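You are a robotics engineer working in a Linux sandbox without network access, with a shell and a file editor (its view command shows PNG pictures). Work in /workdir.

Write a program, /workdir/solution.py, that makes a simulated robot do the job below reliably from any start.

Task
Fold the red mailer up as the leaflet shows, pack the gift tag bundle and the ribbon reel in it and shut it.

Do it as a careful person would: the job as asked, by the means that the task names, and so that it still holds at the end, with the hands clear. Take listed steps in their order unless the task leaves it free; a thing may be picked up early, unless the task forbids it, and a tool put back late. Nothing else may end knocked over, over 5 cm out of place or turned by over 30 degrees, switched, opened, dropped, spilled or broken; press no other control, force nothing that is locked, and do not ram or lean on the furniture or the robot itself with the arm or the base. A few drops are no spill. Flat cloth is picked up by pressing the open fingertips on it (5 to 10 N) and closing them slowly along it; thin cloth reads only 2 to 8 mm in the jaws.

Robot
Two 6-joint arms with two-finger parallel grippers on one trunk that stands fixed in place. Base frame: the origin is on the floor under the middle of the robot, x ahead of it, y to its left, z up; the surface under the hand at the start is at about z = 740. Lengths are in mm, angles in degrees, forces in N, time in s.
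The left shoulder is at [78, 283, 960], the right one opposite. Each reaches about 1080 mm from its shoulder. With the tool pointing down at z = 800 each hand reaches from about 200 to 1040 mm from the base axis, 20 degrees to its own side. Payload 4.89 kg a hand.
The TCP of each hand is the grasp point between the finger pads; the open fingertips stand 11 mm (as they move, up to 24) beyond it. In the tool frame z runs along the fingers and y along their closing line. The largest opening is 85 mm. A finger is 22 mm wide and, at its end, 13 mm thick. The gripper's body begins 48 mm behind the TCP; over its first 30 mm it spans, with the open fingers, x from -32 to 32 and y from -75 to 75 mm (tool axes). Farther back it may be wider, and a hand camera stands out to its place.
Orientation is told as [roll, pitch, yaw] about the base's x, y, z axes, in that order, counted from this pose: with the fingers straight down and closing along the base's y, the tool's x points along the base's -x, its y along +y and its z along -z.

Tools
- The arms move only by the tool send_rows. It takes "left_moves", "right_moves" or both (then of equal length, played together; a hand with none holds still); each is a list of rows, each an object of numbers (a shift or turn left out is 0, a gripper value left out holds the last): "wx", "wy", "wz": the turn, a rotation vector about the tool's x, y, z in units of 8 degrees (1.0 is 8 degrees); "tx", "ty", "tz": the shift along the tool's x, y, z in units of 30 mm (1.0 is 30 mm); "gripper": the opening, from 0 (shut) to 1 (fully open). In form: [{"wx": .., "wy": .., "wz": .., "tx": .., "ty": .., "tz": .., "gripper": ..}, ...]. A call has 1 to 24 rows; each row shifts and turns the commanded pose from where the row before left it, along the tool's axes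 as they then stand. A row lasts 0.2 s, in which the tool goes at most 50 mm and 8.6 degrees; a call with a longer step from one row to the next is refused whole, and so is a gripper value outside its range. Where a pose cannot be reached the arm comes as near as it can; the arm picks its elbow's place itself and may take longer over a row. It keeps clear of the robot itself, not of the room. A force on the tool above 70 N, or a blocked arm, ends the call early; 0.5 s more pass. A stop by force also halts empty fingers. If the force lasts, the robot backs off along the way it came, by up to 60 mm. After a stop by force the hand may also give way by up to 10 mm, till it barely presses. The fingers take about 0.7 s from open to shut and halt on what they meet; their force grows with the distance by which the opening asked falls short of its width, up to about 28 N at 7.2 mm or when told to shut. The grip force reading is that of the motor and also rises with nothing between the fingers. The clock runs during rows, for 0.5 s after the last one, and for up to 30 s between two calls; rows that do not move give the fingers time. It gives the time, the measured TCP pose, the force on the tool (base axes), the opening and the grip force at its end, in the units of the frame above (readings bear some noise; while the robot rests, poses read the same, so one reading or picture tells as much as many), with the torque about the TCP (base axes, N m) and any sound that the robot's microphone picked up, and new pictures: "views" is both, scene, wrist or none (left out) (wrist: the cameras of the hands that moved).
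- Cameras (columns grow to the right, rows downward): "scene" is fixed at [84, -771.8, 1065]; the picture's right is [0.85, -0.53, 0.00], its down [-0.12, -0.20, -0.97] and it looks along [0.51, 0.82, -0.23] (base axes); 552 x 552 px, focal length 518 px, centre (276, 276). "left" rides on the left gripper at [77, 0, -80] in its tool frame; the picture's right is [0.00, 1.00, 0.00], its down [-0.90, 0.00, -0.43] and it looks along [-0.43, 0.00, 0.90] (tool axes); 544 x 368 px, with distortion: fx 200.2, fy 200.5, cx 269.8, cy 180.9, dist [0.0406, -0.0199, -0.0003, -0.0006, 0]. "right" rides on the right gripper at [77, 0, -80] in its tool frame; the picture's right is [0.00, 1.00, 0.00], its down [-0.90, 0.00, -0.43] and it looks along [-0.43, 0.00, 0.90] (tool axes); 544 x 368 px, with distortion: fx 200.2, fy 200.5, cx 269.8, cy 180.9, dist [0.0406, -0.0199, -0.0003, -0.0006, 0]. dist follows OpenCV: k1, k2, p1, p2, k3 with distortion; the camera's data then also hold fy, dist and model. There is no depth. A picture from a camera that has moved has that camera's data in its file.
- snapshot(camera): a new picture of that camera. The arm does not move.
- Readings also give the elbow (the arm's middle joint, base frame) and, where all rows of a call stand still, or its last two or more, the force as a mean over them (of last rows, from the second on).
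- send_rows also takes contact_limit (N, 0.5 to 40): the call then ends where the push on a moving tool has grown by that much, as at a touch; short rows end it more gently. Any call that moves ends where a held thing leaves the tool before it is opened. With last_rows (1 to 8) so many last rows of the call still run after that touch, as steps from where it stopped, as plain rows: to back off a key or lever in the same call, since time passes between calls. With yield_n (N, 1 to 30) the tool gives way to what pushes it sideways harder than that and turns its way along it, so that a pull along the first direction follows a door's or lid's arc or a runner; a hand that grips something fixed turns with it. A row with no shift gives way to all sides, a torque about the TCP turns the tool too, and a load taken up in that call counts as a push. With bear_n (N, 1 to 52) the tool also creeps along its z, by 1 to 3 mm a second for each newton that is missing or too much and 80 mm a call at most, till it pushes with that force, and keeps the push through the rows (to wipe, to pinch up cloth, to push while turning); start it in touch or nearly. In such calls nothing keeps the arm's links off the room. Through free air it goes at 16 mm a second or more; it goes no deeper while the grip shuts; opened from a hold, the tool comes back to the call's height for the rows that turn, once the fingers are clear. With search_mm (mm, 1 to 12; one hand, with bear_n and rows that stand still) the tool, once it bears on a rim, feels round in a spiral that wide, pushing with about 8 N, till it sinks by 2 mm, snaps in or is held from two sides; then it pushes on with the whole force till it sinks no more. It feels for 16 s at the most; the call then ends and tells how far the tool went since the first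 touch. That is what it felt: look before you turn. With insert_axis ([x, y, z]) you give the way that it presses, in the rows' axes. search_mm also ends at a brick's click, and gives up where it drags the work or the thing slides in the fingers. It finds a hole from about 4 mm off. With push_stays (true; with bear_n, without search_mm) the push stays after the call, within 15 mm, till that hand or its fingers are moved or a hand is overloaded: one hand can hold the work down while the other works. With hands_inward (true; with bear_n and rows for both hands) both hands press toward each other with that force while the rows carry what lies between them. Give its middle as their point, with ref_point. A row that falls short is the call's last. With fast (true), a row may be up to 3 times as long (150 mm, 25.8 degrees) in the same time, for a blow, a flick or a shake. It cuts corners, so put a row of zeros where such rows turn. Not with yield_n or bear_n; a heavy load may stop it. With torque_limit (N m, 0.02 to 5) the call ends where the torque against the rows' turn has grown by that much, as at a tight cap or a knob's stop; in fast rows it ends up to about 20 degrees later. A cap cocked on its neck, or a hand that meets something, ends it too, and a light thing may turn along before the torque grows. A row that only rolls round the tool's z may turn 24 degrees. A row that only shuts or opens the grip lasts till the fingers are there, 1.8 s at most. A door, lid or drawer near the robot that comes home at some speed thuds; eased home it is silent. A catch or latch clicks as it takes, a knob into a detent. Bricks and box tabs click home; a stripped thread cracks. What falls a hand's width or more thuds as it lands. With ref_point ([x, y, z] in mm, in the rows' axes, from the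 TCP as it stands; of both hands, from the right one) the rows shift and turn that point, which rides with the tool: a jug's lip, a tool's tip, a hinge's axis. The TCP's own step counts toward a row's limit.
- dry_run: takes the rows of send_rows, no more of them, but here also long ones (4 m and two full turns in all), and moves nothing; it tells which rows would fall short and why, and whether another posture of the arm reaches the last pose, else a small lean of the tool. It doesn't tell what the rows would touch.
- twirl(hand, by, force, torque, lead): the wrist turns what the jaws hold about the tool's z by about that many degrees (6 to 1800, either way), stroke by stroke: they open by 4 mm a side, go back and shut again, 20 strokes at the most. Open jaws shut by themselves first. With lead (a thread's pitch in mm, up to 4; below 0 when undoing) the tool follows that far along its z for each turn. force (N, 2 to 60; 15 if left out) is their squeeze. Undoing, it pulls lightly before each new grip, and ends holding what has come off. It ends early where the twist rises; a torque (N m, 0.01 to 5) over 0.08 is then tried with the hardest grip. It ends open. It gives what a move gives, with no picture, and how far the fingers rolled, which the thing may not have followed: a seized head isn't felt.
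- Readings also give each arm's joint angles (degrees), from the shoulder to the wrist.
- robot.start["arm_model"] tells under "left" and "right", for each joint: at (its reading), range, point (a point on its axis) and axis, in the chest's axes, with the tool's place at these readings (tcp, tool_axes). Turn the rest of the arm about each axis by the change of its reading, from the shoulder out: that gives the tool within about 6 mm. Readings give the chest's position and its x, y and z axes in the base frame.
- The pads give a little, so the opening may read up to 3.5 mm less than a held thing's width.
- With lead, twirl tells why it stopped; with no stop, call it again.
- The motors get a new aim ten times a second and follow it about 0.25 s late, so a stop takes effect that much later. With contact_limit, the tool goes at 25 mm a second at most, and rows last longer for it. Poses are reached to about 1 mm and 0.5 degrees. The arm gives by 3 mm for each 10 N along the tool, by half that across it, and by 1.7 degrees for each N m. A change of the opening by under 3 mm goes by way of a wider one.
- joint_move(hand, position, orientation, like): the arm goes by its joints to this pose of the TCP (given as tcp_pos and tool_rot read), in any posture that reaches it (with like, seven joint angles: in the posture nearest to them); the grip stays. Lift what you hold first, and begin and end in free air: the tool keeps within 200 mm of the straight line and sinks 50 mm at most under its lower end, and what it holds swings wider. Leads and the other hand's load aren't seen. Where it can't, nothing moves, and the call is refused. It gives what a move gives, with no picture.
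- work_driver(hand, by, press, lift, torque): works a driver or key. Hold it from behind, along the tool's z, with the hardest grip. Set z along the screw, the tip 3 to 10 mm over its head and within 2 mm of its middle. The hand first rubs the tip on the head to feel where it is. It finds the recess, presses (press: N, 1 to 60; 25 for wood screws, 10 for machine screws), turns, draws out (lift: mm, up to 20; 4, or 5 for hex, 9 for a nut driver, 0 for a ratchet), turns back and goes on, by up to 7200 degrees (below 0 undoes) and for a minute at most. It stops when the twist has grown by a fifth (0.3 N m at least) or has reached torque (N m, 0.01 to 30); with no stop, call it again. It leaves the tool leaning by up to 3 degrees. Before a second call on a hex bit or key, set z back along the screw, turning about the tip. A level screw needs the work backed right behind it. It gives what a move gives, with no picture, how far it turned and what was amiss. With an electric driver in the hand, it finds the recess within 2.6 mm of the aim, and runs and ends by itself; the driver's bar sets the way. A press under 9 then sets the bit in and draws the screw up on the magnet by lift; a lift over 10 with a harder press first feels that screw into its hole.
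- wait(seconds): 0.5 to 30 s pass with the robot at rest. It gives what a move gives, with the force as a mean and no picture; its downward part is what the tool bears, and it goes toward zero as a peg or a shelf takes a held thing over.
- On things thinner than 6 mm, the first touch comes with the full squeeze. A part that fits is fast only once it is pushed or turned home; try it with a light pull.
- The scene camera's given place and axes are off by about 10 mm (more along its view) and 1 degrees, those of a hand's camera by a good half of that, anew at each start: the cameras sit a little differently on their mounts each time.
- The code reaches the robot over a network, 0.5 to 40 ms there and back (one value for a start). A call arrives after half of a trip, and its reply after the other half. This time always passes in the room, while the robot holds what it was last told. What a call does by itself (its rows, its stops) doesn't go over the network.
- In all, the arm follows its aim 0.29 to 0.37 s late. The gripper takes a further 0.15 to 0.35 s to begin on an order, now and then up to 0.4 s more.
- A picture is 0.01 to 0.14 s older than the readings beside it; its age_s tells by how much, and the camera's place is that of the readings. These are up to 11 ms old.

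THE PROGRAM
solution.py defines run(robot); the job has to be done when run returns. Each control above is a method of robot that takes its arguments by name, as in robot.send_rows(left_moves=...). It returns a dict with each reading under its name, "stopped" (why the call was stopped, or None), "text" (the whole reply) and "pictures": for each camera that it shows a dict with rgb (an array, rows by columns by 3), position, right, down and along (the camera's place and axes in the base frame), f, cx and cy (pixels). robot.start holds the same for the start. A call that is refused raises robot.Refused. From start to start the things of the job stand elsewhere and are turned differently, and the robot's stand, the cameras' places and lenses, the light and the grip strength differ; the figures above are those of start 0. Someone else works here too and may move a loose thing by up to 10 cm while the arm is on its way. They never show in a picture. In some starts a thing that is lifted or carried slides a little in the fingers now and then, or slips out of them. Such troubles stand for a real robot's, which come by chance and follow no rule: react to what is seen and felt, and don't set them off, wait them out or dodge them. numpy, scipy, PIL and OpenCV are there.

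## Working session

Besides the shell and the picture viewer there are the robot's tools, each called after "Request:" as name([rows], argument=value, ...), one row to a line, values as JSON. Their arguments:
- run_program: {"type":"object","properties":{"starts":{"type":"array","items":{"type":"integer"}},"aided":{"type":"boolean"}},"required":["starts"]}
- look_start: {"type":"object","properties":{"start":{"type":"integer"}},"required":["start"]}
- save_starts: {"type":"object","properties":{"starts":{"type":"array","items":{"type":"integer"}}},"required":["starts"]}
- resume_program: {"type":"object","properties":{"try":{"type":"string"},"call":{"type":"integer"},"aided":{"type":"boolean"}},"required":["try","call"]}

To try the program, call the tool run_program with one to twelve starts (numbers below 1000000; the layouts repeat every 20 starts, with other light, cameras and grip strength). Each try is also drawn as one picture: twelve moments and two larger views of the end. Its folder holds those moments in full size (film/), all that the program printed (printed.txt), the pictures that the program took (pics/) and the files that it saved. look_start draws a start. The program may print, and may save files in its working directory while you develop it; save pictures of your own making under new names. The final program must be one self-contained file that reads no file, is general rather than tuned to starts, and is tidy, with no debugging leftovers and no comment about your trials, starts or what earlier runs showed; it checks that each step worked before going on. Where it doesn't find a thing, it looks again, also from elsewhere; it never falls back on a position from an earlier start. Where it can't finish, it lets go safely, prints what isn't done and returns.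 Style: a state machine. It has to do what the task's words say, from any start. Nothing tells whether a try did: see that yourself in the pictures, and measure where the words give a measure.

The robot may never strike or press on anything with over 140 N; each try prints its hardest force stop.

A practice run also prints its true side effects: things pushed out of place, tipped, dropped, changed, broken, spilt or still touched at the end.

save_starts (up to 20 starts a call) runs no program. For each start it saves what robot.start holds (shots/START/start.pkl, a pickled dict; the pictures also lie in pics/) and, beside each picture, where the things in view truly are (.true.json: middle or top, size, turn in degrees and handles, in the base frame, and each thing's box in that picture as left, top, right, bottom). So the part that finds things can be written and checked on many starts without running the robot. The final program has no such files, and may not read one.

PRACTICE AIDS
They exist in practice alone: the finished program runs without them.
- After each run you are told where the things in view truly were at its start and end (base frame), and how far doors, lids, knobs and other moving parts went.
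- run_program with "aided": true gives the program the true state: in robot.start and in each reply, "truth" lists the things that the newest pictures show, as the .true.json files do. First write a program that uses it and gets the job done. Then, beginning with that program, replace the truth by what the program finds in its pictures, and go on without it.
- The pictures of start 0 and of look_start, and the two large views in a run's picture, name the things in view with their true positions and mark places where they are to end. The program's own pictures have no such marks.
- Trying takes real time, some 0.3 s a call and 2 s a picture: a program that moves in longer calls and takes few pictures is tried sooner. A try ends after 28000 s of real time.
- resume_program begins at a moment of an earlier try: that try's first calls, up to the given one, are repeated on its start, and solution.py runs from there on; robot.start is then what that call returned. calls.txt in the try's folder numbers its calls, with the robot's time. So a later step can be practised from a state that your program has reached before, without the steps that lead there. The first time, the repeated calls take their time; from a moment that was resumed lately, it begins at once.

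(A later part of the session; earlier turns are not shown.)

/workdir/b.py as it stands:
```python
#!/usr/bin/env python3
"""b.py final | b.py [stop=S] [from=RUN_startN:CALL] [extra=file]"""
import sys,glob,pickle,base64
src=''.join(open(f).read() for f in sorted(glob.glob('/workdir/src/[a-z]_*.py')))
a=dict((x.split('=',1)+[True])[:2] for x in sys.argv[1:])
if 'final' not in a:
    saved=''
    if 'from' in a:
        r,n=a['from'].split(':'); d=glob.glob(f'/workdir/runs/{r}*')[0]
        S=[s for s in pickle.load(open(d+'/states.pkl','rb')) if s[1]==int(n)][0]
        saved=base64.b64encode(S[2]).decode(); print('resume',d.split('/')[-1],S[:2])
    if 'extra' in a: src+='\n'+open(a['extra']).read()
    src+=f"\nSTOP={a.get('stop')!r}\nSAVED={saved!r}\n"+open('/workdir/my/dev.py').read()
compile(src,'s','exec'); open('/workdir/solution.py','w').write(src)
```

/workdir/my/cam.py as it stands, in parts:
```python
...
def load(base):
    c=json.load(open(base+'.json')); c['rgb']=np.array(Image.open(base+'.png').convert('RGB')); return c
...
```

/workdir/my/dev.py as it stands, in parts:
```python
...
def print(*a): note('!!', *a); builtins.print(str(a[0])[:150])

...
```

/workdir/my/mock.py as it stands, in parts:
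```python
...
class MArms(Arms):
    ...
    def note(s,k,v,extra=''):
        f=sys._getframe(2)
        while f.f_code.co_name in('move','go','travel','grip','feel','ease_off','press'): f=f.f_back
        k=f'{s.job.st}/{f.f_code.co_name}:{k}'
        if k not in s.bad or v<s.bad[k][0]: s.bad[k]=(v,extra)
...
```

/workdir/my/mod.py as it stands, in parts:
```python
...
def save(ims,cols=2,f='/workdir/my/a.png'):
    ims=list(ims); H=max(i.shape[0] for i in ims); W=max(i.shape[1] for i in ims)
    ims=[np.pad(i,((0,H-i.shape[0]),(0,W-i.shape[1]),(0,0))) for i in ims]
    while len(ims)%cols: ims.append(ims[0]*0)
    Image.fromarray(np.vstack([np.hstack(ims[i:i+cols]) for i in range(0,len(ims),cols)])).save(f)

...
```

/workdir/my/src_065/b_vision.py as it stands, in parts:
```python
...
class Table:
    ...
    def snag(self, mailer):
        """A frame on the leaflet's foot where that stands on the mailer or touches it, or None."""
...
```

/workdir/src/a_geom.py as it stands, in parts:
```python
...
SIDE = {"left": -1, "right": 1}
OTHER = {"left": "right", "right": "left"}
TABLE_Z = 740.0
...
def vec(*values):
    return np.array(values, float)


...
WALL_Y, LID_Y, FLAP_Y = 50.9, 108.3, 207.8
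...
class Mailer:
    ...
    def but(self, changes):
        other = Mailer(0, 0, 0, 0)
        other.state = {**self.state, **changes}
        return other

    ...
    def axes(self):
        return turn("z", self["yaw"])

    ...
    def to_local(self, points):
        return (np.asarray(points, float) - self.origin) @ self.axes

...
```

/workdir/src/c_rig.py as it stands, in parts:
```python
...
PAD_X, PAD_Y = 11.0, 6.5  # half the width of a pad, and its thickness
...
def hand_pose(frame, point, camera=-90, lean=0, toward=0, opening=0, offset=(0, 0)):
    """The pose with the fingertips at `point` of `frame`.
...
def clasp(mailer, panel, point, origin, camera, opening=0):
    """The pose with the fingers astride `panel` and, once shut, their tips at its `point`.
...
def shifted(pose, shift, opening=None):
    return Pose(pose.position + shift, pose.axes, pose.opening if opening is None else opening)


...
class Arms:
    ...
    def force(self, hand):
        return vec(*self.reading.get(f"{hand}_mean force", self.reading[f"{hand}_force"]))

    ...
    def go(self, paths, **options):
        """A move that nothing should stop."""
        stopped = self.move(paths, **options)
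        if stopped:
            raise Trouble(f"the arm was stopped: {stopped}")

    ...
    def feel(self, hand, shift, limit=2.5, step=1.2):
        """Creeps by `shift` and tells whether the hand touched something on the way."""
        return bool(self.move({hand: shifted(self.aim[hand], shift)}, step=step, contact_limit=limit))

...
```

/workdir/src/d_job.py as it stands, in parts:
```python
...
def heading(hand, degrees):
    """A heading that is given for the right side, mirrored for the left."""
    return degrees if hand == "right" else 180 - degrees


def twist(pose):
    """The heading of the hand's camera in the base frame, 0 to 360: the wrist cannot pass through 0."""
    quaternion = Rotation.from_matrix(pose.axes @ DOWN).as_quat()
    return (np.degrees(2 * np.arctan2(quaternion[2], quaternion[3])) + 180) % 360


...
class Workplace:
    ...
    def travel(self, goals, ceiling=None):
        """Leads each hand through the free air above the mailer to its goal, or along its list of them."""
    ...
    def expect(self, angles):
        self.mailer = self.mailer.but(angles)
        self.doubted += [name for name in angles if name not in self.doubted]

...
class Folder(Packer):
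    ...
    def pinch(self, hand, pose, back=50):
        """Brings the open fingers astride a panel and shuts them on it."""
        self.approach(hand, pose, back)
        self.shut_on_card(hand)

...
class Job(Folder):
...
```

```bash
cd /workdir && python3 - <<'E'
import json,glob
for s in (0,5,3,7):
    for f in sorted(glob.glob(f'shots/{s}/**/*.true.json',recursive=True))[:3]:
        d=json.load(open(f))
        L=d if isinstance(d,list) else d.get('things',d)
        for t in L:
            if 'leaflet' in str(t).lower(): print(s,f.split('/')[-1],t)
E
cat my/dev.py; cat my/x.py | head -60
```

```text
# ================================================================= dev harness
import base64, pickle, sys, zlib, builtins, traceback, time as _time
_LINES = []


def note(*a): _LINES.append(' '.join(map(str, a)))


def print(*a): note('!!', *a); builtins.print(str(a[0])[:150])

np.set_printoptions(precision=1, suppress=True, linewidth=220)


def _ab(n):
    return ''.join(w[0] for w in n.split()).upper() if ' ' in n else n


_NAMES = {'front wall': 'front', 'back wall': 'back', 'lid': 'lid', 'tuck flap': 'flap'}
for _h in HANDS:
    _NAMES.update({f'{_h} front ear': f'{_h} front ear', f'{_h} back ear': f'{_h} back ear', f'{_h} outer wall': f'{_h} outer',
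                   f'{_h} wall top': f'{_h} top', f'{_h} inner wall': f'{_h} inner', f'{_h} lid wing': f'{_h} wing'})


class Proxy:
    def __init__(s, robot, n=0):
        s.r, s.start, s.Refused, s.n = robot, robot.start, robot.Refused, n
        s.T, s.ang, s.shown, s.m, s.job, s.fresh = {}, {}, {}, None, None, set()
        s.take(robot.start)

    def take(s, rd):
        s.fresh = set()
        for t in rd.get('truth') or []:
            n = t['name'].replace('red mailer ', '')
            s.T[n] = t
            s.fresh.add(n)
            if n in _NAMES: s.ang[_NAMES[n]] = t['now']
        if 'red mailer' in s.T:
            t = s.T['red mailer']
            x, y, yaw = *t['centre'][:2], t['yaw']
            A, B = [(0, 0)], [t['centre'][:2]]
            for n, p in (('front wall', (0, -WALL_Y)), ('back wall', (0, WALL_Y)), ('left outer wall', (-SIDE_X, 0)), ('right outer wall', (SIDE_X, 0))):
                if n in s.fresh: A.append(p); B.append(s.T[n]['pivot'][:2])
            R = turn('z', yaw)[:2, :2]
            x, y = (np.array(B) - np.array(A) @ R.T).mean(0)
            f = Mailer(x, y, TABLE_Z, yaw)
            for part, key, y0, z0 in (('lid', 'back', WALL_Y, .8), ('left back ear', 'back', WALL_Y, .8), ('right back ear', 'back', WALL_Y, .8), ('left front ear', 'front', -WALL_Y, .8), ('right front ear', 'front', -WALL_Y, .8)):
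                if part in s.fresh and key + ' wall' not in s.fresh:
                    ax = vec(*s.T[part]['axis']) @ f.axes
                    q = f.to_local(s.T[part]['pivot'])
                    if part == 'lid': s.ang[key] = np.degrees(np.arctan2(q[2] - z0, q[1] - y0))
                    else:
                        ax = ax * (1 if 'left' in part else -1)
                        s.ang[key] = np.degrees(np.arctan2(ax[2] * np.sign(y0), ax[1]))
                    s.fresh.add(key + ' wall')
            s.m = f.but(s.ang)

    def news(s):
        o = ''
        for k, v in s.ang.items():
            if abs(v - s.shown.get(k, 0)) > 1.5: o += f' {_ab(k)}={v:.0f}'; s.shown[k] = v
        for n, k in (('red mailer', 'M'), ('gift tag bundle', 'BUN'), ('ribbon reel', 'REEL'), ('mailer leaflet', 'LEAF')):
            if n in s.T:
                t = s.T[n]; v = np.array([*t['centre'], t['yaw'], t['tilt']])
                if np.abs(v - s.shown.get(k, 0)).max() > 1.1: o += f" {k}{v.astype(int).tolist()}"; s.shown[k] = v
        return o

    def __getattr__(s, name):
        def call(**k):
            rd = getattr(s.r, name)(**k)
            if name == 'dry_run': return rd
            s.n += 1; s.take(rd)
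            f = sys._getframe(1); who = []
            while f and len(who) < 9:
                if f.f_code.co_name not in ('move', 'go', 'call', '<listcomp>', '<dictcomp>', 'run', 'picture', 'step', 'step_', '<module>', '<lambda>', '<genexpr>'): who.append(f.f_code.co_name)
                if f.f_code.co_name in ('run', 'step_'): break
                f = f.f_back
            m = s.m or (s.job and s.job.mailer) or bench(0, 0)
            o = f"#{s.n} {rd.get('time', 0):.0f}s {'<'.join(who[:2])}"
            for h in HANDS:
                if name == 'wait' or f'{h}_moves' in k:
                    ax = Rotation.from_euler('xyz', rd[f'{h}_tool_rot'], degrees=True).as_matrix() @ DOWN
                    tip = m.to_local(tip_of(Pose(vec(*rd[f'{h}_tcp_pos']), ax, rd[f'{h}_opening'])))
                    F = vec(*rd.get(f'{h}_mean force', rd[f'{h}_force'])) @ m.axes
                    o += f" {h[0].upper()}({tip[0]:.0f},{tip[1]:.0f},{tip[2]:.1f})o{rd[f'{h}_opening']:.0f}"
                    if np.linalg.norm(F) > 1.3: o += f" F({F[0]:.1f},{F[1]:.1f},{F[2]:.1f})"
            if rd.get('stopped'): o += ' STOP' + ('' if 'changed by as much' in rd['stopped'] else ':' + rd['stopped'][:110])
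            for l in rd['text'].split('\n'):
                if any(w in l for w in ('sound', 'short', 'heard', 'click')) and 'stopped' not in l: o += ' [' + l[:140] + ']'
            news = s.news()
            if name != 'snapshot' or news: note(o + news)
            return rd
        return call


def diff(job):
    m, t = job.mailer, job.arms.robot.m
    if t is None: return f"est {m.origin} {m['yaw']:.1f} " + ' '.join(f'{_ab(k)}={m[k]:.0f}' for k in list(PANELS)[1:] if abs(m[k]) > 3)
    d = t.to_local(m.origin)
    return f"err({d[0]:.1f},{d[1]:.1f},{wrap(m['yaw'] - t['yaw']):.1f}) " + ' '.join(
        f'{_ab(k)}:{m[k]:.0f}/{t[k]:.0f}' for k in list(PANELS)[1:] if abs(m[k] - t[k]) > 4)


_locate, _step, _run, _init, _find_item = Job.locate, Job.step, run, Job.__init__, find_item
LOG, STATES, P = [], [], []


def locate(self, views, creases=()):
    p, before, r = self.arms.robot, self.mailer, None
    try:
        r = _locate(self, views, creases)
        return r
    finally:
        note(f'   locate #{p.n} moved {r and round(r, 1)} share {red_share(views, self.mailer):.2f} {stray_share(views, self.mailer):.2f}', diff(self))
        LOG.append(dict(n=p.n, before=before.state, after=self.mailer.state, truth=p.m and p.m.state, mounts=dict(self.mounts), creases=list(creases),
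                        views=[(v.hand, dict(v.picture)) for v in views]))


def find_item(views, name, *a):
    f, t = _find_item(views, name, *a), P[0].T.get(ITEMS[name].title)
    note(f'   find {name}', f and f.origin[:2], f and round(f['yaw']), 'err', f and t and (f.origin - t['centre'])[:2], f and t and name == 'bundle' and round(wrap(2 * (f['yaw'] - t['yaw'] + 90)) / 2))
    return f


def pack_job(job):
    t = job.table
    return dict(mounts=job.mounts, mailer=job.mailer and job.mailer.state, items={k: v and v.state for k, v in job.items.items()},
                table=t and (t.edge, t.back, np.minimum(t.room, 250).astype(np.uint8), t.foot),
                rest={k: v for k, v in job.__dict__.items() if k not in ('arms', 'mounts', 'mailer', 'items', 'table')})


def init(self, p):
    _init(self, p); p.job = self
    if SAVED:
        sv = pickle.loads(zlib.decompress(base64.b64decode(SAVED))); d = sv['job']; M = lambda s: s and Mailer(0, 0, 0, 0).but(s)
        self.__dict__.update(d['rest'], mounts=d['mounts'], mailer=M(d['mailer']), items={k: M(v) for k, v in d['items'].items()})
        if d['table']:
            t = self.table = Table.__new__(Table); t.edge, t.back, t.room, t.foot = (*d["table"], None)[:4]; t.room = t.room.astype(float); t.ground = Ground(*WHOLE_TABLE, 4, TABLE_Z)
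        self.arms.aim = {h: Pose(*v) for h, v in sv['aim'].items()}; self.arms.pressing = sv['pressing'] if isinstance(sv['pressing'], dict) else dict.fromkeys(sv['pressing'], 22)
        p.n = sv['n']; p.ang = {**sv['ang'], **p.ang}; p.T = {**sv['T'], **p.T}; p.take(p.start); p.news()


class Halt(Exception): pass


def step_(job, *state):
    p = job.arms.robot
    STATES.append((' '.join(state), p.n, zlib.compress(pickle.dumps(dict(n=p.n, job=pack_job(job), aim={h: tuple(v) for h, v in job.arms.aim.items()},
                                                               pressing=dict(job.arms.pressing), ang=dict(p.ang), T=dict(p.T))))))
    note(f'== {" ".join(state)} at call {p.n}')
    if state[0] == STOP: raise Halt
    _step(job, *state)
    if state[0] in ('survey', 'free_mailer'): note("   table", job.table.edge, job.table.foot is not None and job.table.foot[:, :2].round().tolist(), diff(job), job.mounts)


Job.locate, Job.step, Job.__init__ = locate, step_, init


def run(robot):
    p = Proxy(robot); P[:] = [p]
    for x in (_LINES, LOG, STATES): x.clear()
    try:
        HOOK(p) if 'HOOK' in globals() else None
        _run(p)
    except Halt:
        pass
    except Exception:
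        print(traceback.format_exc()[-150:]); note(traceback.format_exc())
    pickle.dump(STATES, open('states.pkl', 'wb'))
    pickle.dump(LOG[-12:], open('log.pkl', 'wb'))
    if p.m: note('TRUE', ' '.join(f'{_ab(k)}={v:.0f}' for k, v in p.ang.items() if abs(v) > 1))
    open('log.txt', 'w').write('\n'.join(_LINES) + '\n')
_SC = {}
def HOOK(p):
    c = p.T['red mailer']['centre']
    LAY = {0: (680, 227, -99), 1: (554, -49, -155), 2: (540, -125, -148), 3: (682, -59, -132), 4: (585, 80, -175), 5: (514, -97, -88), 6: (631, 94, 0), 7: (718, 35, -174), 8: (459, -51, -72), 9: (620, 6, -116), 10: (511, -78, -152), 11: (485, -163, -96), 12: (420, 60, -35), 13: (589, -81, -153), 14: (536, 14, -55), 15: (592, 114, -73), 16: (563, -152, -59), 17: (630, -1, -81), 18: (515, 26, -136), 19: (547, 45, 152)}
    n = min(LAY, key=lambda k: np.hypot(LAY[k][0] - c[0], LAY[k][1] - c[1]))
    _SC.clear(); _SC['kind'] = {1: 'pivot', 2: 'pivot2', 3: 'dropb', 4: 'dropr', 6: 'noback', 8: 'dropb2'}.get(n)
    note('scenario', n, _SC['kind'])

_around, _level, _put_in, _move = Job.around, Job.check_level, Job.put_in, Arms.move
def around(self, hand, name):
    if _SC.get('armed') and _SC['kind'] in ('pivot', 'pivot2') and name == 'bundle':
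        return hand_pose(self.items[name], (0, -18, 4 + PAD_X * sin(35)), lean=35, toward=-90, opening=44)._replace(opening=70)
    return _around(self, hand, name)
def check_level(self, hand, name):
    k = _SC.get('armed') and _SC['kind']
    if k == 'pivot2' and name == 'bundle' and not _SC.get('skipped'):
        _SC['skipped'] = 1; return
    if (k in ('dropb', 'dropb2') and name == 'bundle') or (k == 'dropr' and name == 'reel'):
        x = {'dropb': -115, 'dropr': 112, 'dropb2': -84}[k]
        g = grasp(Mailer(*self.mailer.to_world((x, -10, CARD)), self.mailer['yaw']), name)
        self.carry(hand, name, [g], TABLE_Z + WALL + 22)
        self.arms.move({hand: self.arms.aim[hand]._replace(opening=60)}, hold=3)
        self.arms.move({hand: self.arms.aim[hand]._replace(opening=ITEMS[name].width - 10)}, hold=3)
        return
    return _level(self, hand, name)
def put_in(self, hand, name):
    _SC['armed'] = not _SC.get(name); _SC[name] = 1
    try: _put_in(self, hand, name)
    finally: _SC['armed'] = False
def move(self, paths, *a, **k):
    if _SC.get('kind') == 'noback' and k.get('contact_limit') == 7 and not _SC.get('nb'):
        _SC['nb'] = 1; return None
    return _move(self, paths, *a, **k)
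Job.around, Job.check_level, Job.put_in, Arms.move = around, check_level, put_in, move
```

```bash
cd /workdir && cat my/mont.py; python3 - <<'E'
from PIL import Image
fs=['runs/066_start145/film/00_0s.png','runs/066_start145/film/11_414s.png','runs/066_start145/pics/045_left.png','runs/066_start145/pics/046_right.png']
ims=[Image.open(f).convert('RGB') for f in fs]
print([i.size for i in ims])
W=Image.new('RGB',(1110,930))
W.paste(ims[0],(0,0));W.paste(ims[1],(555,0));W.paste(ims[2],(0,556));W.paste(ims[3],(555,556));W.save('my/a.png')
E
```

```text
import sys
from PIL import Image, ImageDraw
# usage: mont.py out cols scale files...
out=sys.argv[1]; cols=int(sys.argv[2]); sc=float(sys.argv[3]); fs=sys.argv[4:]
ims=[Image.open(f).convert('RGB') for f in fs]
ims=[i.resize((int(i.width*sc),int(i.height*sc)),Image.LANCZOS) for i in ims]
w=max(i.width for i in ims); h=max(i.height for i in ims)
W=Image.new('RGB',(w*cols,h*((len(ims)+cols-1)//cols)))
for k,i in enumerate(ims):
    ImageDraw.Draw(i).text((3,3),fs[k].split('/')[-1][:-4],fill=(255,255,0))
    W.paste(i,(w*(k%cols),h*(k//cols)))
W.save(out)
[(640, 400), (640, 400), (544, 368), (544, 368)]
```

```bash
cd /workdir && ls shots | head -30; ls shots/5 shots/5/* | head; python3 - <<'E'
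import json,glob
for s in range(20):
    for f in sorted(glob.glob(f'shots/{s}*/**/*true.json',recursive=True)+glob.glob(f'shots/start{s}/**/*true.json',recursive=True))[:3]:
        d=json.load(open(f))
        L=d if isinstance(d,list) else d.get('things',d)
        for t in L:
            if 'mailer leaflet' in str(t).lower(): print(s,f,t); break
E
```

```text
0
1
10
11
12
13
14
15
16
17
18
19
2
3
4
5
6
7
8
9
shots/5/start.pkl

shots/5:
pics
start.pkl

shots/5/pics:
000_left.json
000_left.png
000_left.true.json
15 shots/15/pics/000_left.true.json {'name': 'mailer leaflet', 'centre': [862.0, -136.0, 873.0], 'size': [420.0, 193.0, 265.0], 'yaw': -102.0, 'tilt': 0, 'foot_top_z': [740.0, 1005.0], 'box': [-29, 165, 200, 374]}
15 shots/15/pics/000_right.true.json {'name': 'mailer leaflet', 'centre': [862.0, -136.0, 873.0], 'size': [420.0, 193.0, 265.0], 'yaw': -102.0, 'tilt': 0, 'foot_top_z': [740.0, 1005.0], 'box': [158, 164, 489, 390]}
15 shots/15/pics/000_scene.true.json {'name': 'mailer leaflet', 'centre': [862.0, -136.0, 873.0], 'size': [420.0, 193.0, 265.0], 'yaw': -102.0, 'tilt': 0, 'foot_top_z': [740.0, 1005.0], 'box': [60, 116, 287, 307]}
18 shots/18/pics/000_left.true.json {'name': 'mailer leaflet', 'centre': [824.0, 229.0, 873.0], 'size': [420.0, 193.0, 265.0], 'yaw': -90.0, 'tilt': 0, 'foot_top_z': [740.0, 1005.0], 'box': [75, 193, 369, 390]}
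18 shots/18/pics/000_right.true.json {'name': 'mailer leaflet', 'centre': [824.0, 229.0, 873.0], 'size': [420.0, 193.0, 265.0], 'yaw': -90.0, 'tilt': 0, 'foot_top_z': [740.0, 1005.0], 'box': [337, 213, 567, 390]}
18 shots/18/pics/000_scene.true.json {'name': 'mailer leaflet', 'centre': [824.0, 229.0, 873.0], 'size': [420.0, 193.0, 265.0], 'yaw': -90.0, 'tilt': 0, 'foot_top_z': [740.0, 1005.0], 'box': [0, 114, 217, 340]}
19 shots/19/pics/000_left.true.json {'name': 'mailer leaflet', 'centre': [894.0, -2.0, 873.0], 'size': [420.0, 193.0, 265.0], 'yaw': -98.0, 'tilt': 0, 'foot_top_z': [740.0, 1005.0], 'box': [-29, 201, 208, 391]}
19 shots/19/pics/000_right.true.json {'name': 'mailer leaflet', 'centre': [894.0, -2.0, 873.0], 'size': [420.0, 193.0, 265.0], 'yaw': -98.0, 'tilt': 0, 'foot_top_z': [740.0, 1005.0], 'box': [261, 182, 567, 391]}
19 shots/19/pics/000_scene.true.json {'name': 'mailer leaflet', 'centre': [894.0, -2.0, 873.0], 'size': [420.0, 193.0, 265.0], 'yaw': -98.0, 'tilt': 0, 'foot_top_z': [740.0, 1005.0], 'box': [379, 154, 552, 385]}
```

View /workdir/my/a.png

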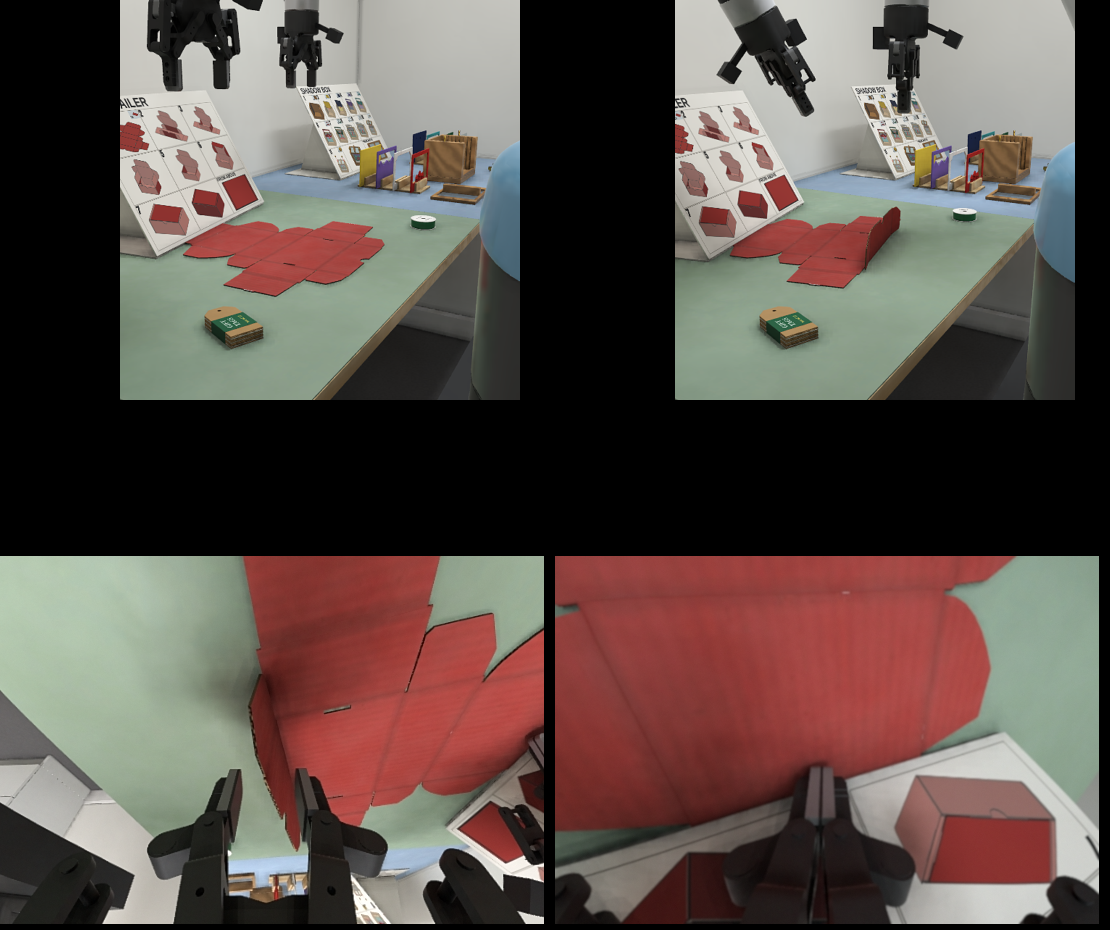

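```bash
cd /workdir && for r in 056_start65 058_start85 059_start85 060_start85 061_start85 062_start105 066_start140 $(cd runs; ls -d 06[0-4]_start*0 | grep -E 'start([2468]0|1[024]0)$'); do echo "--- $r"; [ -f runs/$r/log.txt ] && awk '/^== free_mailer/{p=1} /^== (clear|place|raise|fold)/{p=0} p' runs/$r/log.txt | grep -E 'free_mailer|approach|shut_on|!!' | cut -c1-150 | head -32; done
```

```text
--- 056_start65
--- 058_start85
== free_mailer at call 65
#66 134s travel<free_mailer R(-4,193,11.1)o0 M[552, -123, 741, -77, 0] LEAF[858, -106, 873, -77, 0]
#67 138s travel<approach L(-53,-60,58.8)o35
!! free_mailer: the mailer has been moved
== free_mailer at call 94
#95 193s travel<free_mailer R(21,189,11.8)o0
#96 196s travel<approach L(-25,-56,58.9)o35
#99 199s approach<pinch L(-10,-50,11.3)o35
#100 200s grip<shut_on_card L(-9,-51,10.0)o2 F(-0.7,-1.4,-0.2) front=86
#101 202s free_mailer L(-9,-52,11.3)o2 F(0.8,3.3,0.3) lid=2 flap=3 M[543, -124, 742, -77, 1] LEAF[849, -107, 873, -77, 0]
#102 204s free_mailer L(-9,-52,13.0)o2 F(2.7,18.9,-0.6) front=83 M[538, -124, 744, -77, 1] LEAF[844, -106, 873, -77, 0]
#103 206s free_mailer L(-10,-54,13.8)o4 F(4.4,29.7,-0.4) front=79 M[535, -125, 745, -76, 1] LEAF[841, -106, 873, -76, 0]
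#104 207s free_mailer L(-10,-55,14.4)o6 F(5.6,34.2,-0.7) front=76 LEAF[839, -106, 873, -76, 0]
#105 208s free_mailer L(-10,-56,14.7)o8 F(6.4,37.2,-0.7) front=74 M[533, -125, 745, -76, 1]
#106 212s free_mailer L(-10,-57,13.9)o10 F(5.8,38.1,-0.6) front=72
#107 216s free_mailer L(-9,-57,14.3)o10 F(5.6,38.2,-0.9) M[531, -124, 745, -76, 1]
#108 220s free_mailer L(-10,-59,14.3)o11 F(5.6,38.6,-0.7) front=70 LEAF[837, -105, 873, -76, 0]
#109 224s free_mailer L(-10,-59,14.3)o12 F(5.0,38.6,-0.8)
#110 228s free_mailer L(-9,-60,14.7)o14 F(5.4,38.7,-0.9) front=66
#111 231s free_mailer L(-9,-62,14.4)o16 F(5.7,38.9,-0.8) front=64
#112 235s free_mailer L(-10,-62,14.4)o18 F(5.4,39.0,-0.9) front=62
#113 239s free_mailer L(-9,-64,14.4)o19 F(5.3,39.1,-0.8) front=61
#114 243s free_mailer L(-9,-64,15.0)o20 F(5.8,40.3,-1.1) M[530, -124, 747, -76, 1]
#115 247s free_mailer L(-9,-64,14.5)o20 F(5.6,39.8,-1.0)
#116 251s free_mailer L(-10,-64,13.9)o20 F(5.9,40.6,-0.8) front=58
#117 254s free_mailer L(-10,-65,14.7)o22 F(5.8,40.9,-1.0)
#118 258s free_mailer L(-10,-65,14.7)o22 F(6.0,40.5,-1.1)
#119 262s free_mailer L(-10,-66,14.2)o22 F(8.0,41.2,-1.0) front=56
#120 266s free_mailer L(-9,-66,14.2)o22 F(7.5,40.8,-0.9)
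#121 270s free_mailer L(-9,-66,14.2)o22 F(7.1,40.8,-0.7)
#122 274s free_mailer L(-9,-67,14.0)o24 F(6.2,41.4,-1.1)
#123 278s free_mailer L(-10,-67,14.0)o24 F(6.3,41.1,-0.8)
--- 059_start85
== free_mailer at call 29
#30 60s travel<free_mailer R(-3,207,10.4)o0 flap=2 M[532, -102, 742, -85, 0] LEAF[855, -110, 873, -76, 0]
#31 63s travel<approach L(-33,-56,56.3)o35 M[533, -104, 741, -84, 0]
#34 65s approach<pinch L(-10,-50,9.4)o35 M[534, -106, 741, -84, 0]
#35 66s grip<shut_on_card L(-11,-51,8.3)o2 M[536, -106, 741, -83, 0]
#36 68s free_mailer L(-10,-52,9.1)o2 F(-0.3,4.5,0.1) M[527, -106, 742, -83, 1] LEAF[851, -110, 873, -76, 0]
#37 70s free_mailer L(-11,-52,8.7)o2 F(-0.4,6.9,0.1) M[515, -108, 742, -83, 0] LEAF[849, -110, 873, -76, 0]
#38 71s free_mailer L(-10,-51,8.5)o2 F(-0.3,7.5,0.9) M[503, -109, 741, -83, 0]
#39 73s free_mailer L(-11,-51,7.6)o2 M[488, -112, 741, -83, 0] LEAF[858, -107, 873, -77, 0]
#40 75s free_mailer L(-11,-52,7.6)o2 F(-0.2,1.0,2.8) M[476, -114, 741, -83, 0]
#41 76s free_mailer L(-11,-52,7.5)o2 M[464, -116, 741, -83, 0]
#42 77s free_mailer L(-11,-52,7.5)o2
#44 80s let_go<free_mailer L(-28,-55,54.5)o35
--- 060_start85
== free_mailer at call 29
#30 60s travel<free_mailer R(1,207,9.8)o0 flap=2 M[532, -102, 742, -84, 0] LEAF[855, -109, 873, -76, 0]
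#31 63s travel<approach L(-68,-61,56.5)o35 M[549, -130, 741, -76, 0]
!! free_mailer: the mailer has been moved
== free_mailer at call 58
#59 120s travel<free_mailer R(11,193,10.5)o0
#60 124s travel<approach L(-26,-55,56.3)o36
#63 127s approach<pinch L(-7,-51,8.4)o36
#64 128s grip<shut_on_card L(-7,-51,7.2)o2
#65 130s free_mailer L(-8,-52,8.0)o2 F(1.2,8.5,-0.4) lid=2 M[542, -131, 741, -75, 0] LEAF[848, -109, 873, -75, 0]
#66 132s free_mailer L(-7,-52,9.3)o2 F(3.3,25.2,-0.2) front=83 M[537, -131, 743, -75, 1] LEAF[843, -109, 873, -75, 0]
#67 133s free_mailer L(-8,-53,9.4)o3 F(4.5,33.1,0.1) front=80 M[534, -131, 743, -75, 0] LEAF[840, -109, 873, -75, 0]
#68 134s free_mailer L(-7,-54,10.3)o5 F(4.8,36.7,-0.5) front=78 flap=3
#69 138s free_mailer L(-7,-55,10.5)o6 F(4.8,38.3,-0.4) M[532, -131, 744, -75, 1] LEAF[838, -109, 873, -75, 0]
#70 142s free_mailer L(-7,-55,10.6)o6 F(4.6,39.8,-0.4) front=75
#71 146s free_mailer L(-7,-55,10.5)o7 F(6.0,39.7,-0.4)
#72 150s free_mailer L(-7,-55,11.0)o8 F(6.1,40.7,-0.5)
#73 154s free_mailer L(-7,-56,10.0)o8 F(5.5,40.4,-0.5)
#74 157s free_mailer L(-7,-56,10.5)o8 F(3.9,41.4,-0.5) front=73
#75 161s free_mailer L(-7,-56,10.6)o8 F(4.3,41.0,-0.4)
#76 165s free_mailer L(-7,-56,10.6)o8 F(4.7,40.6,-0.3)
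#77 169s free_mailer L(-7,-57,10.0)o9 F(6.2,41.5,-0.4) M[530, -131, 744, -75, 0]
#78 173s free_mailer L(-7,-57,10.0)o9 F(5.7,41.2,-0.4) LEAF[836, -108, 873, -75, 0]
#79 177s free_mailer L(-7,-57,10.0)o9 F(5.5,40.9,-0.3)
#80 180s free_mailer L(-7,-57,10.4)o10 F(4.3,41.7,-0.6)
#81 184s free_mailer L(-7,-57,10.3)o10 F(4.4,41.5,-0.5)
#82 188s free_mailer L(-7,-57,10.4)o10 F(4.5,41.3,-0.6)
#83 192s free_mailer L(-7,-57,10.4)o10 F(4.7,41.4,-0.3)
#84 196s free_mailer L(-7,-57,10.4)o10 F(4.8,41.2,-0.4)
#85 200s free_mailer L(-7,-57,10.4)o10 F(4.9,41.2,-0.4)
#86 204s free_mailer L(-7,-57,10.4)o10 F(5.0,41.1,-0.5)
#87 208s free_mailer L(-7,-57,10.4)o10 F(4.9,40.9,-0.5)
--- 061_start85
== free_mailer at call 25
#26 45s travel<free_mailer R(4,209,11.8)o0 LEAF[855, -110, 873, -76, 0]
#28 50s travel<approach L(-36,-57,55.7)o35 flap=2 M[531, -98, 742, -85, 0]
#31 52s approach<pinch L(-11,-50,9.5)o35 M[532, -101, 742, -85, 0]
#32 54s grip<shut_on_card L(-12,-52,8.3)o2 front=86
#33 55s free_mailer L(-12,-52,9.1)o2 F(-0.1,12.8,0.3) front=84 M[526, -102, 742, -84, 1] LEAF[848, -109, 873, -75, 0]
#34 57s free_mailer L(-12,-52,8.6)o2 F(-0.7,6.9,0.5) M[513, -104, 742, -84, 0] LEAF[850, -109, 873, -75, 0]
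#35 59s free_mailer L(-11,-52,8.5)o2 F(-0.6,6.4,0.5) M[500, -105, 742, -84, 0]
#36 60s free_mailer L(-11,-52,8.1)o2 front=86 M[486, -108, 741, -85, 0] LEAF[860, -104, 873, -77, 0]
#37 62s free_mailer L(-11,-51,8.3)o2 M[474, -110, 741, -85, 0]
#38 64s free_mailer L(-12,-52,8.0)o2 M[462, -111, 741, -85, 0]
#39 64s free_mailer L(-12,-52,8.0)o2
#41 67s let_go<free_mailer L(-29,-55,55.7)o35
--- 062_start105
--- 066_start140
== free_mailer at call 39
#40 74s travel<free_mailer L(-2,226,10.1)o0 flap=-2
#42 78s travel<approach R(30,-58,57.3)o35
#45 81s approach<pinch R(12,-49,9.7)o35
#46 82s grip<shut_on_card R(12,-52,8.6)o2 front=86 M[686, 228, 741, -100, 0]
#47 84s free_mailer R(12,-51,8.2)o2 F(-0.6,11.5,0.2) M[680, 229, 741, -100, 0]
#48 85s free_mailer R(12,-52,10.1)o2 F(-1.9,25.5,0.1) front=83 M[675, 229, 743, -100, 0]
#49 87s free_mailer R(12,-52,10.9)o2 F(-2.6,35.6,0.2) M[673, 229, 743, -100, 0]
#50 91s free_mailer R(12,-52,10.7)o2 F(-2.7,37.0,0.0) M[671, 229, 744, -100, 0]
#51 94s free_mailer R(12,-53,10.3)o2 F(-2.4,39.9,-0.0)
#52 98s free_mailer R(12,-53,9.9)o2 F(-2.6,40.4,-0.1) M[669, 230, 743, -100, 0]
#53 102s free_mailer R(12,-52,10.3)o2 F(-2.3,39.0,-0.1)
#54 106s free_mailer R(12,-52,9.6)o2 F(-2.6,40.8,0.1) M[667, 230, 743, -100, 0]
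#55 110s free_mailer R(12,-53,10.0)o2 F(-1.9,39.5,0.0)
#56 114s free_mailer R(12,-53,10.4)o2 F(-2.8,41.1,0.1) front=81
#57 117s free_mailer R(12,-52,10.6)o2 F(-2.1,39.9,-0.0) M[665, 230, 743, -100, 0]
#58 121s free_mailer R(12,-52,11.0)o2 F(-2.4,41.3,-0.1)
#59 125s free_mailer R(12,-53,11.1)o2 F(-2.6,38.9,-0.1)
#60 129s free_mailer R(12,-53,10.4)o2 F(-2.9,41.5,0.1) M[663, 230, 744, -100, 0]
#61 133s free_mailer R(12,-52,10.3)o2 F(-2.5,39.9,0.1)
#62 136s free_mailer R(12,-52,10.8)o2 F(-2.7,41.3,-0.0) M[661, 230, 744, -100, 0]
#63 140s free_mailer R(12,-52,10.8)o2 F(-2.4,39.8,0.0)
#64 144s free_mailer R(12,-52,11.1)o2 F(-2.1,39.6,0.0)
#65 148s free_mailer R(12,-53,10.4)o2 F(-2.3,38.4,0.3)
#66 152s free_mailer R(12,-53,11.4)o2 F(-2.7,41.7,0.1) flap=-3 M[659, 231, 744, -100, 0]
#67 156s free_mailer R(12,-53,12.1)o2 F(-2.5,41.1,0.1)
#68 159s free_mailer R(12,-52,12.1)o2 F(-2.1,40.1,0.2) M[657, 231, 745, -100, 0]
#69 163s free_mailer R(12,-51,8.1)o2 F(-0.8,19.1,1.7) front=86 flap=0 M[640, 236, 741, -100, 0]
#70 165s free_mailer R(12,-52,8.1)o2 F(0.2,0.8,2.5) M[631, 237, 741, -100, 0]
#71 166s free_mailer R(12,-51,8.1)o2 F(0.6,1.0,2.9)
#73 168s let_go<free_mailer R(29,-53,54.3)o35
--- 060_start80
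--- 061_start80
== free_mailer at call 39
#40 77s travel<free_mailer L(3,226,12.2)o0
#42 81s travel<approach R(28,-58,56.0)o35
#45 84s approach<pinch R(14,-51,8.5)o35
#46 86s grip<shut_on_card R(13,-51,7.6)o2 front=86
#47 87s free_mailer R(13,-52,9.5)o2 F(-0.3,12.4,0.1) front=84 M[677, 229, 743, -99, 0]
#48 89s free_mailer R(13,-52,10.8)o2 F(-1.5,27.0,-0.4) front=82 M[672, 228, 744, -99, 1]
#49 90s free_mailer R(13,-54,11.5)o4 F(-2.2,34.2,-0.3) front=78 M[670, 228, 745, -99, 1]
#50 92s free_mailer R(13,-55,11.0)o5 F(-2.5,36.7,-0.3) front=77
#51 96s free_mailer R(13,-55,11.3)o6 F(-2.5,38.3,-0.4) M[668, 229, 745, -99, 1]
#52 100s free_mailer R(13,-55,11.7)o6 F(-2.5,38.7,-0.5)
#53 103s free_mailer R(13,-55,11.9)o7 F(-2.9,39.0,-0.3) front=75 M[666, 229, 745, -99, 1]
#54 107s free_mailer R(13,-56,12.0)o7 F(-2.4,39.3,-0.5)
#55 111s free_mailer R(13,-56,12.7)o8 F(-2.5,40.5,-0.5) front=73
#56 115s free_mailer R(13,-56,12.7)o8 F(-2.7,39.1,-0.6) M[664, 230, 746, -99, 1]
#57 119s free_mailer R(13,-56,12.2)o8 F(-2.5,40.4,-0.3)
#58 123s free_mailer R(13,-56,12.2)o8 F(-2.6,39.4,-0.5)
#59 127s free_mailer R(13,-56,12.2)o8 F(-3.3,40.1,-0.4) M[662, 230, 746, -99, 1]
#60 130s free_mailer R(13,-56,12.4)o8 F(-2.6,39.5,-0.4)
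#61 134s free_mailer R(13,-57,12.3)o9 F(-2.4,40.7,-0.2) M[660, 230, 746, -99, 0]
#62 138s free_mailer R(13,-57,12.3)o8 F(-2.5,39.4,-0.4) flap=-2
#63 142s free_mailer R(13,-57,12.1)o8 F(-3.1,40.2,-0.4)
#64 146s free_mailer R(13,-56,12.5)o8 F(-2.6,39.5,-0.4) M[658, 230, 746, -99, 0]
#65 150s free_mailer R(13,-57,12.1)o9 F(-2.5,40.5,-0.3)
#66 154s free_mailer R(13,-57,12.1)o8 F(-2.4,39.4,-0.3)
#67 158s free_mailer R(13,-57,12.5)o9 F(-2.8,40.0,-0.1) M[656, 230, 746, -99, 0]
#68 162s free_mailer R(13,-57,12.5)o10 F(-2.4,40.5,-0.0) flap=-4
#69 165s free_mailer R(13,-52,7.9)o2 F(-1.7,30.6,0.1) front=86 flap=-0 M[633, 235, 741, -99, 0]
#70 167s free_mailer R(13,-51,8.1)o2 M[629, 236, 741, -99, 0]
#71 168s free_mailer R(13,-51,8.1)o2
#73 170s let_go<free_mailer R(30,-57,55.7)o35
--- 062_start100
--- 064_start100
== free_mailer at call 59
#60 111s travel<free_mailer L(4,226,11.7)o0
#62 116s travel<approach R(28,-55,54.7)o35
#65 118s approach<pinch R(12,-52,9.6)o35
#66 120s grip<shut_on_card R(11,-52,8.4)o2 front=86
#67 122s free_mailer R(11,-52,10.3)o2 F(-0.8,14.4,0.2) front=84 M[677, 227, 743, -99, 0]
#68 123s free_mailer R(11,-52,11.8)o2 F(-1.6,29.5,-0.1) front=82 M[672, 227, 744, -99, 1]
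#69 125s free_mailer R(11,-53,11.6)o3 F(-2.8,35.5,-0.3) front=81 M[670, 226, 744, -99, 0]
#70 129s free_mailer R(10,-54,11.9)o4 F(-2.3,38.1,-0.4) front=79
#71 132s free_mailer R(11,-54,12.1)o4 F(-2.6,38.8,-0.2) M[668, 226, 744, -99, 0]
#72 136s free_mailer R(11,-54,11.9)o5 F(-2.4,39.2,-0.3)
#73 140s free_mailer R(11,-54,13.0)o5 F(-3.4,39.5,-0.5) M[666, 226, 745, -99, 1]
#74 144s free_mailer R(12,-54,12.1)o5 F(-2.4,38.8,-0.4)
#75 148s free_mailer R(11,-54,12.8)o5 F(-2.7,39.5,-0.4) M[664, 227, 745, -99, 1]
#76 152s free_mailer R(11,-54,12.5)o5 F(-3.1,39.7,-0.3)
#77 156s free_mailer R(11,-55,13.2)o6 F(-3.0,40.8,-0.6) front=77
#78 160s free_mailer R(11,-55,13.1)o5 F(-2.8,39.6,-0.4) M[662, 227, 745, -99, 1]
#79 164s free_mailer R(11,-54,13.2)o5 F(-2.4,40.4,-0.2)
#80 168s free_mailer R(11,-55,12.7)o5 F(-3.3,40.1,-0.3)
#81 172s free_mailer R(11,-54,12.1)o5 F(-3.1,40.0,-0.2) flap=-2 M[660, 227, 745, -99, 0]
#82 176s free_mailer R(11,-55,12.3)o6 F(-2.4,40.5,-0.1)
#83 180s free_mailer R(11,-55,13.0)o6 F(-3.3,40.3,-0.2) M[658, 227, 745, -99, 0]
#84 183s free_mailer R(11,-54,12.8)o6 F(-2.6,39.9,-0.2)
#85 187s free_mailer R(11,-55,12.5)o6 F(-2.5,40.2,0.0)
#86 191s free_mailer R(12,-55,12.4)o6 F(-2.8,41.5,0.1) M[656, 228, 745, -99, 0]
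#87 195s free_mailer R(11,-55,12.4)o6 F(-2.6,40.4,0.2) flap=-5
#88 199s free_mailer R(11,-54,12.0)o5 F(-2.3,39.6,0.5)
#89 203s free_mailer R(11,-52,8.9)o2 F(0.1,0.0,2.9) front=86 flap=0 M[636, 233, 741, -99, 0]
#90 205s free_mailer R(11,-51,8.8)o2 M[624, 235, 741, -99, 0]
#91 206s free_mailer R(11,-51,8.8)o2
#93 208s let_go<free_mailer R(29,-55,56.7)o35
```

```bash
cd /workdir && cat > my/x3.py <<'E'
VAR='high'
def free_mailer(self):
    arms, m, foot = self.arms, self.mailer.but({"front": 86}), self.table.snag(self.mailer)
    keeper = "left" if 2 * foot["y"] > m["y"] else "right"
    puller, way = OTHER[keeper], -foot.axes[:, 1]
    s = 1 if m.to_local(vec(60, -420 * SIDE[puller], TABLE_Z))[0] > 0 else -1
    H = 170
    stop = hand_pose(foot, (0, 0.53 * H - 25, H), lean=20, toward=heading(keeper, 0), offset=(-PAD_X, 0))
    self.travel({keeper: [stop]})
    arms.feel(keeper, -45 * way, limit=1.5, step=2)
    self.expect({"front": self.mailer["front"]})
    self.pinch(puller, min((clasp(m, "front", (10 * s, -WALL_Y - 7), -90 + 20 * s, camera, 35) for camera in (1, -1)),
                           key=lambda pose: abs(twist(pose) - 180)))
    for i in range(14):
        arms.go({puller: shifted(arms.aim[puller], 6 * way)}, step=4, hold=3)
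        arms.robot.snapshot(camera='scene')
        note('  ', arms.force(keeper), arms.robot.T['mailer leaflet'], arms.robot.T['red mailer tuck flap' if 0 else 'tuck flap']['centre'])
        if -arms.force(puller) @ way > 33: break
    raise Halt
Job.free_mailer = free_mailer
E
./b.py from=066_start145:63 extra=my/x3.py; head -3 runs/066_start145/calls.txt | cut -c1-200; sed -n 62,66p runs/066_start145/calls.txt | cut -c1-150
```

```text
resume 066_start145 ('free_mailer', 63)
1 3.2 s send_rows
2 3.2 s snapshot
3 3.3 s snapshot
62 122.8 s send_rows
63 122.9 s snapshot
64 127.0 s send_rows
65 130.9 s send_rows
66 130.9 s snapshot
```

Request:
resume_program(try="066_start145", call=63, aided=true)

```text
start 145: the program ran to its end; ended at 152 s after 23 calls; force stops 0; side effects: gift mailer front is still touched; gm leaflet is still touched; picture: runs/067_start145/film.png
truly, at the start (base frame, mm): red mailer middle [516.0, -96.0, 741.0], turned -88.0 degrees; gift tag bundle middle [454.0, 215.0, 748.0], turned -24.0 degrees; red mailer inside top [520.0, -96.0, 742.0], turned -88.0 degrees; ribbon reel middle [391.0, -355.0, 749.0], turned 78.0 degrees; red mailer left inner wall middle [509.0, 74.0, 741.0], turned to 0.3 degrees (shut 90.0, open 0.0); red mailer left wall top middle [510.0, 44.0, 741.0], turned to 0.2 degrees (shut 90.0, open 0.0); red mailer left outer wall middle [511.0, 13.0, 741.0], turned to -0.6 degrees (shut 90.0, open 0.0); red mailer left back ear middle [589.0, 7.0, 742.0], turned to -0.0 degrees (shut 90.0, open 0.0); red mailer right lid wing middle [678.0, -183.0, 742.0], turned to -0.0 degrees (shut 90.0, open 0.0); red mailer right inner wall middle [523.0, -267.0, 741.0], turned to 0.0 degrees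 (shut 90.0, open 0.0); red mailer right back ear middle [598.0, -194.0, 741.0], turned to 0.4 degrees (shut 90.0, open 0.0); mailer leaflet middle [849.0, -128.0, 873.0], turned -82.0 degrees; red mailer left front ear middle [434.0, 1.0, 742.0], turned to -0.0 degrees (shut 90.0, open 0.0); red mailer right wall top middle [521.0, -236.0, 741.0], turned to 0.0 degrees (shut 90.0, open 0.0); red mailer left lid wing middle [671.0, 4.0, 742.0], turned to -0.0 degrees (shut 90.0, open 0.0); red mailer right outer wall middle [520.0, -206.0, 741.0], turned to 0.3 degrees (shut 90.0, open 0.0)
truly, at the end (base frame, mm): red mailer middle [520.0, -132.0, 752.0], turned -76.0 degrees; gift tag bundle middle [454.0, 215.0, 748.0], turned -24.0 degrees; red mailer inside top [524.0, -131.0, 753.0], turned -76.0 degrees; ribbon reel middle [435.0, -399.0, 749.0], turned -156.0 degrees; red mailer front wall middle [464.0, -146.0, 774.0], turned to 80.0 degrees (shut 90.0, open 0.0); red mailer left front ear middle [439.0, -48.0, 772.0], turned to -0.5 degrees (shut 90.0, open 0.0); mailer leaflet middle [844.0, -107.0, 886.0], turned -76.0 degrees; red mailer left outer wall middle [494.0, -25.0, 752.0], turned to -0.1 degrees (shut 90.0, open 0.0); red mailer right front ear middle [489.0, -243.0, 772.0], turned to -0.5 degrees (shut 90.0, open 0.0); red mailer left wall top middle [486.0, 4.0, 752.0], turned to 0.1 degrees (shut 90.0, open 0.0); red mailer back wall middle [597.0, -112.0, 760.0], turned to 0.3 degrees (shut 90.0, open 0.0); red mailer right outer wall middle [547.0, -238.0, 752.0], turned to -0.1 degrees (shut 90.0, open 0.0); red mailer left back ear middle [571.0, -15.0, 760.0], turned to 0.0 degrees (shut 90.0, open 0.0); red mailer left inner wall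 middle [479.0, 34.0, 752.0], turned to 0.3 degrees (shut 90.0, open 0.0); red mailer right wall top middle [555.0, -268.0, 752.0], turned to 0.1 degrees (shut 90.0, open 0.0); red mailer right back ear middle [620.0, -210.0, 760.0], turned to 0.5 degrees (shut 90.0, open 0.0)
truly, parts that move: red mailer left inner wall turns from 90 (shut) to 0 (open) degrees: 0.3 at the start, 0.2 to 0.3 on the way, 0.3 at the end; red mailer left wall top turns from 90 (shut) to 0 (open) degrees: 0.2 at the start, 0.1 to 0.2 on the way, 0.1 at the end; red mailer left outer wall turns from 90 (shut) to 0 (open) degrees: -0.6 at the start, -0.7 to 0.1 on the way, -0.1 at the end; red mailer left back ear turns from 90 (shut) to 0 (open) degrees: -0 at the start, -0 to 0.1 on the way, 0 at the end; red mailer right lid wing turns from 90 (shut) to 0 (open) degrees: -0 at the start, -0 to -0 on the way, 0 at the end; red mailer right inner wall turns from 90 (shut) to 0 (open) degrees: 0 at the start, 0 to 0.1 on the way, 0.1 at the end; red mailer right back ear turns from 90 (shut) to 0 (open) degrees: 0.4 at the start, 0.3 to 0.5 on the way, 0.5 at the end; red mailer left front ear turns from 90 (shut) to 0 (open) degrees: -0 at the start, -13.1 to -0 on the way, -0.5 at the end
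```

```bash
cd /workdir && cut -c1-260 runs/067_start145/log.txt | sed -e "s/'name': 'mailer leaflet', //; s/'size'.*'yaw'/yaw/; s/, 'box.*}//" ; python3 my/mont.py my/a.png 2 1 $(ls runs/067_start145/pics/*scene.png | tail -1) $(ls runs/067_start145/film/* | tail -1)
```

```text
== free_mailer at call 63
#64 126s travel<free_mailer R(24,260,167.5)o0
#65 130s feel<free_mailer R(27,287,167.6)o0 F(-1.7,1.0,1.2) STOP flap=3
#66 134s travel<approach L(-26,-56,55.5)o35
   locate #68 moved 3.1 share 0.99 0.05 err(0.0,-0.9,0.5) 
#69 136s approach<pinch L(-9,-50,8.1)o35
#70 138s grip<shut_on_card L(-8,-51,6.9)o2 F(-0.5,-1.2,0.3) front=86
#71 139s free_mailer L(-8,-51,7.3)o2 F(1.0,5.1,-0.1) M[548, -128, 741, -76, 1] LEAF[854, -108, 873, -76, 0]
   [-2.9 -0.5  2.2] {'centre': [854.0, -108.0, 873.0], yaw: -76.0, 'tilt': 0, 'foot_top_z': [740.0, 1007.0]} [776.0, -72.0, 746.0]
#73 141s free_mailer L(-8,-52,7.5)o2 F(1.8,10.6,0.0) M[543, -129, 742, -76, 0] LEAF[853, -108, 875, -76, 2]
   [-6.  -0.9  7.1] {'centre': [853.0, -108.0, 875.0], yaw: -76.0, 'tilt': 2, 'foot_top_z': [740.0, 1011.0]} [776.0, -72.0, 746.0]
#75 143s free_mailer L(-8,-52,8.1)o2 F(2.4,15.7,0.4) M[540, -129, 744, -76, 1] LEAF[851, -107, 877, -76, 3]
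   [-9.1 -0.7 10.9] {'centre': [851.0, -107.0, 877.0], yaw: -76.0, 'tilt': 3, 'foot_top_z': [740.0, 1014.0]} [776.0, -72.0, 746.0]
#77 145s free_mailer L(-8,-52,8.0)o2 F(2.8,19.6,0.8) M[535, -130, 745, -76, 3] LEAF[850, -107, 880, -76, 4]
   [-12.1  -1.3  15.6] {'centre': [850.0, -107.0, 880.0], yaw: -76.0, 'tilt': 4, 'foot_top_z': [740.0, 1019.0]} [776.0, -72.0, 746.0]
#79 146s free_mailer L(-8,-52,8.7)o2 F(3.0,23.6,1.4) M[531, -130, 747, -76, 4] LEAF[848, -107, 881, -76, 6]
   [-15.4  -1.1  19. ] {'centre': [848.0, -107.0, 881.0], yaw: -76.0, 'tilt': 6, 'foot_top_z': [740.0, 1023.0]} [776.0, -72.0, 746.0]
#81 148s free_mailer L(-8,-53,10.9)o4 F(3.7,28.1,2.3) front=84 M[528, -131, 749, -76, 4] LEAF[847, -107, 883, -76, 7]
   [-17.8  -1.2  22.4] {'centre': [847.0, -107.0, 883.0], yaw: -76.0, 'tilt': 7, 'foot_top_z': [740.0, 1026.0]} [776.0, -72.0, 746.0]
#83 150s free_mailer L(-8,-54,11.5)o5 F(3.7,31.3,2.7) M[524, -131, 750, -76, 5] LEAF[846, -107, 885, -76, 8]
   [-20.4  -1.7  25.3] {'centre': [846.0, -107.0, 885.0], yaw: -76.0, 'tilt': 8, 'foot_top_z': [740.0, 1030.0]} [776.0, -72.0, 746.0]
#85 152s free_mailer L(-8,-55,12.0)o8 F(5.2,34.1,3.4) front=80 M[520, -132, 752, -76, 6] LEAF[844, -107, 886, -76, 9]
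   [-23.1  -1.7  28. ] {'centre': [844.0, -107.0, 886.0], yaw: -76.0, 'tilt': 9, 'foot_top_z': [740.0, 1033.0]} [776.0, -72.0, 746.0]
TRUE front=80 lid=1 flap=4
```

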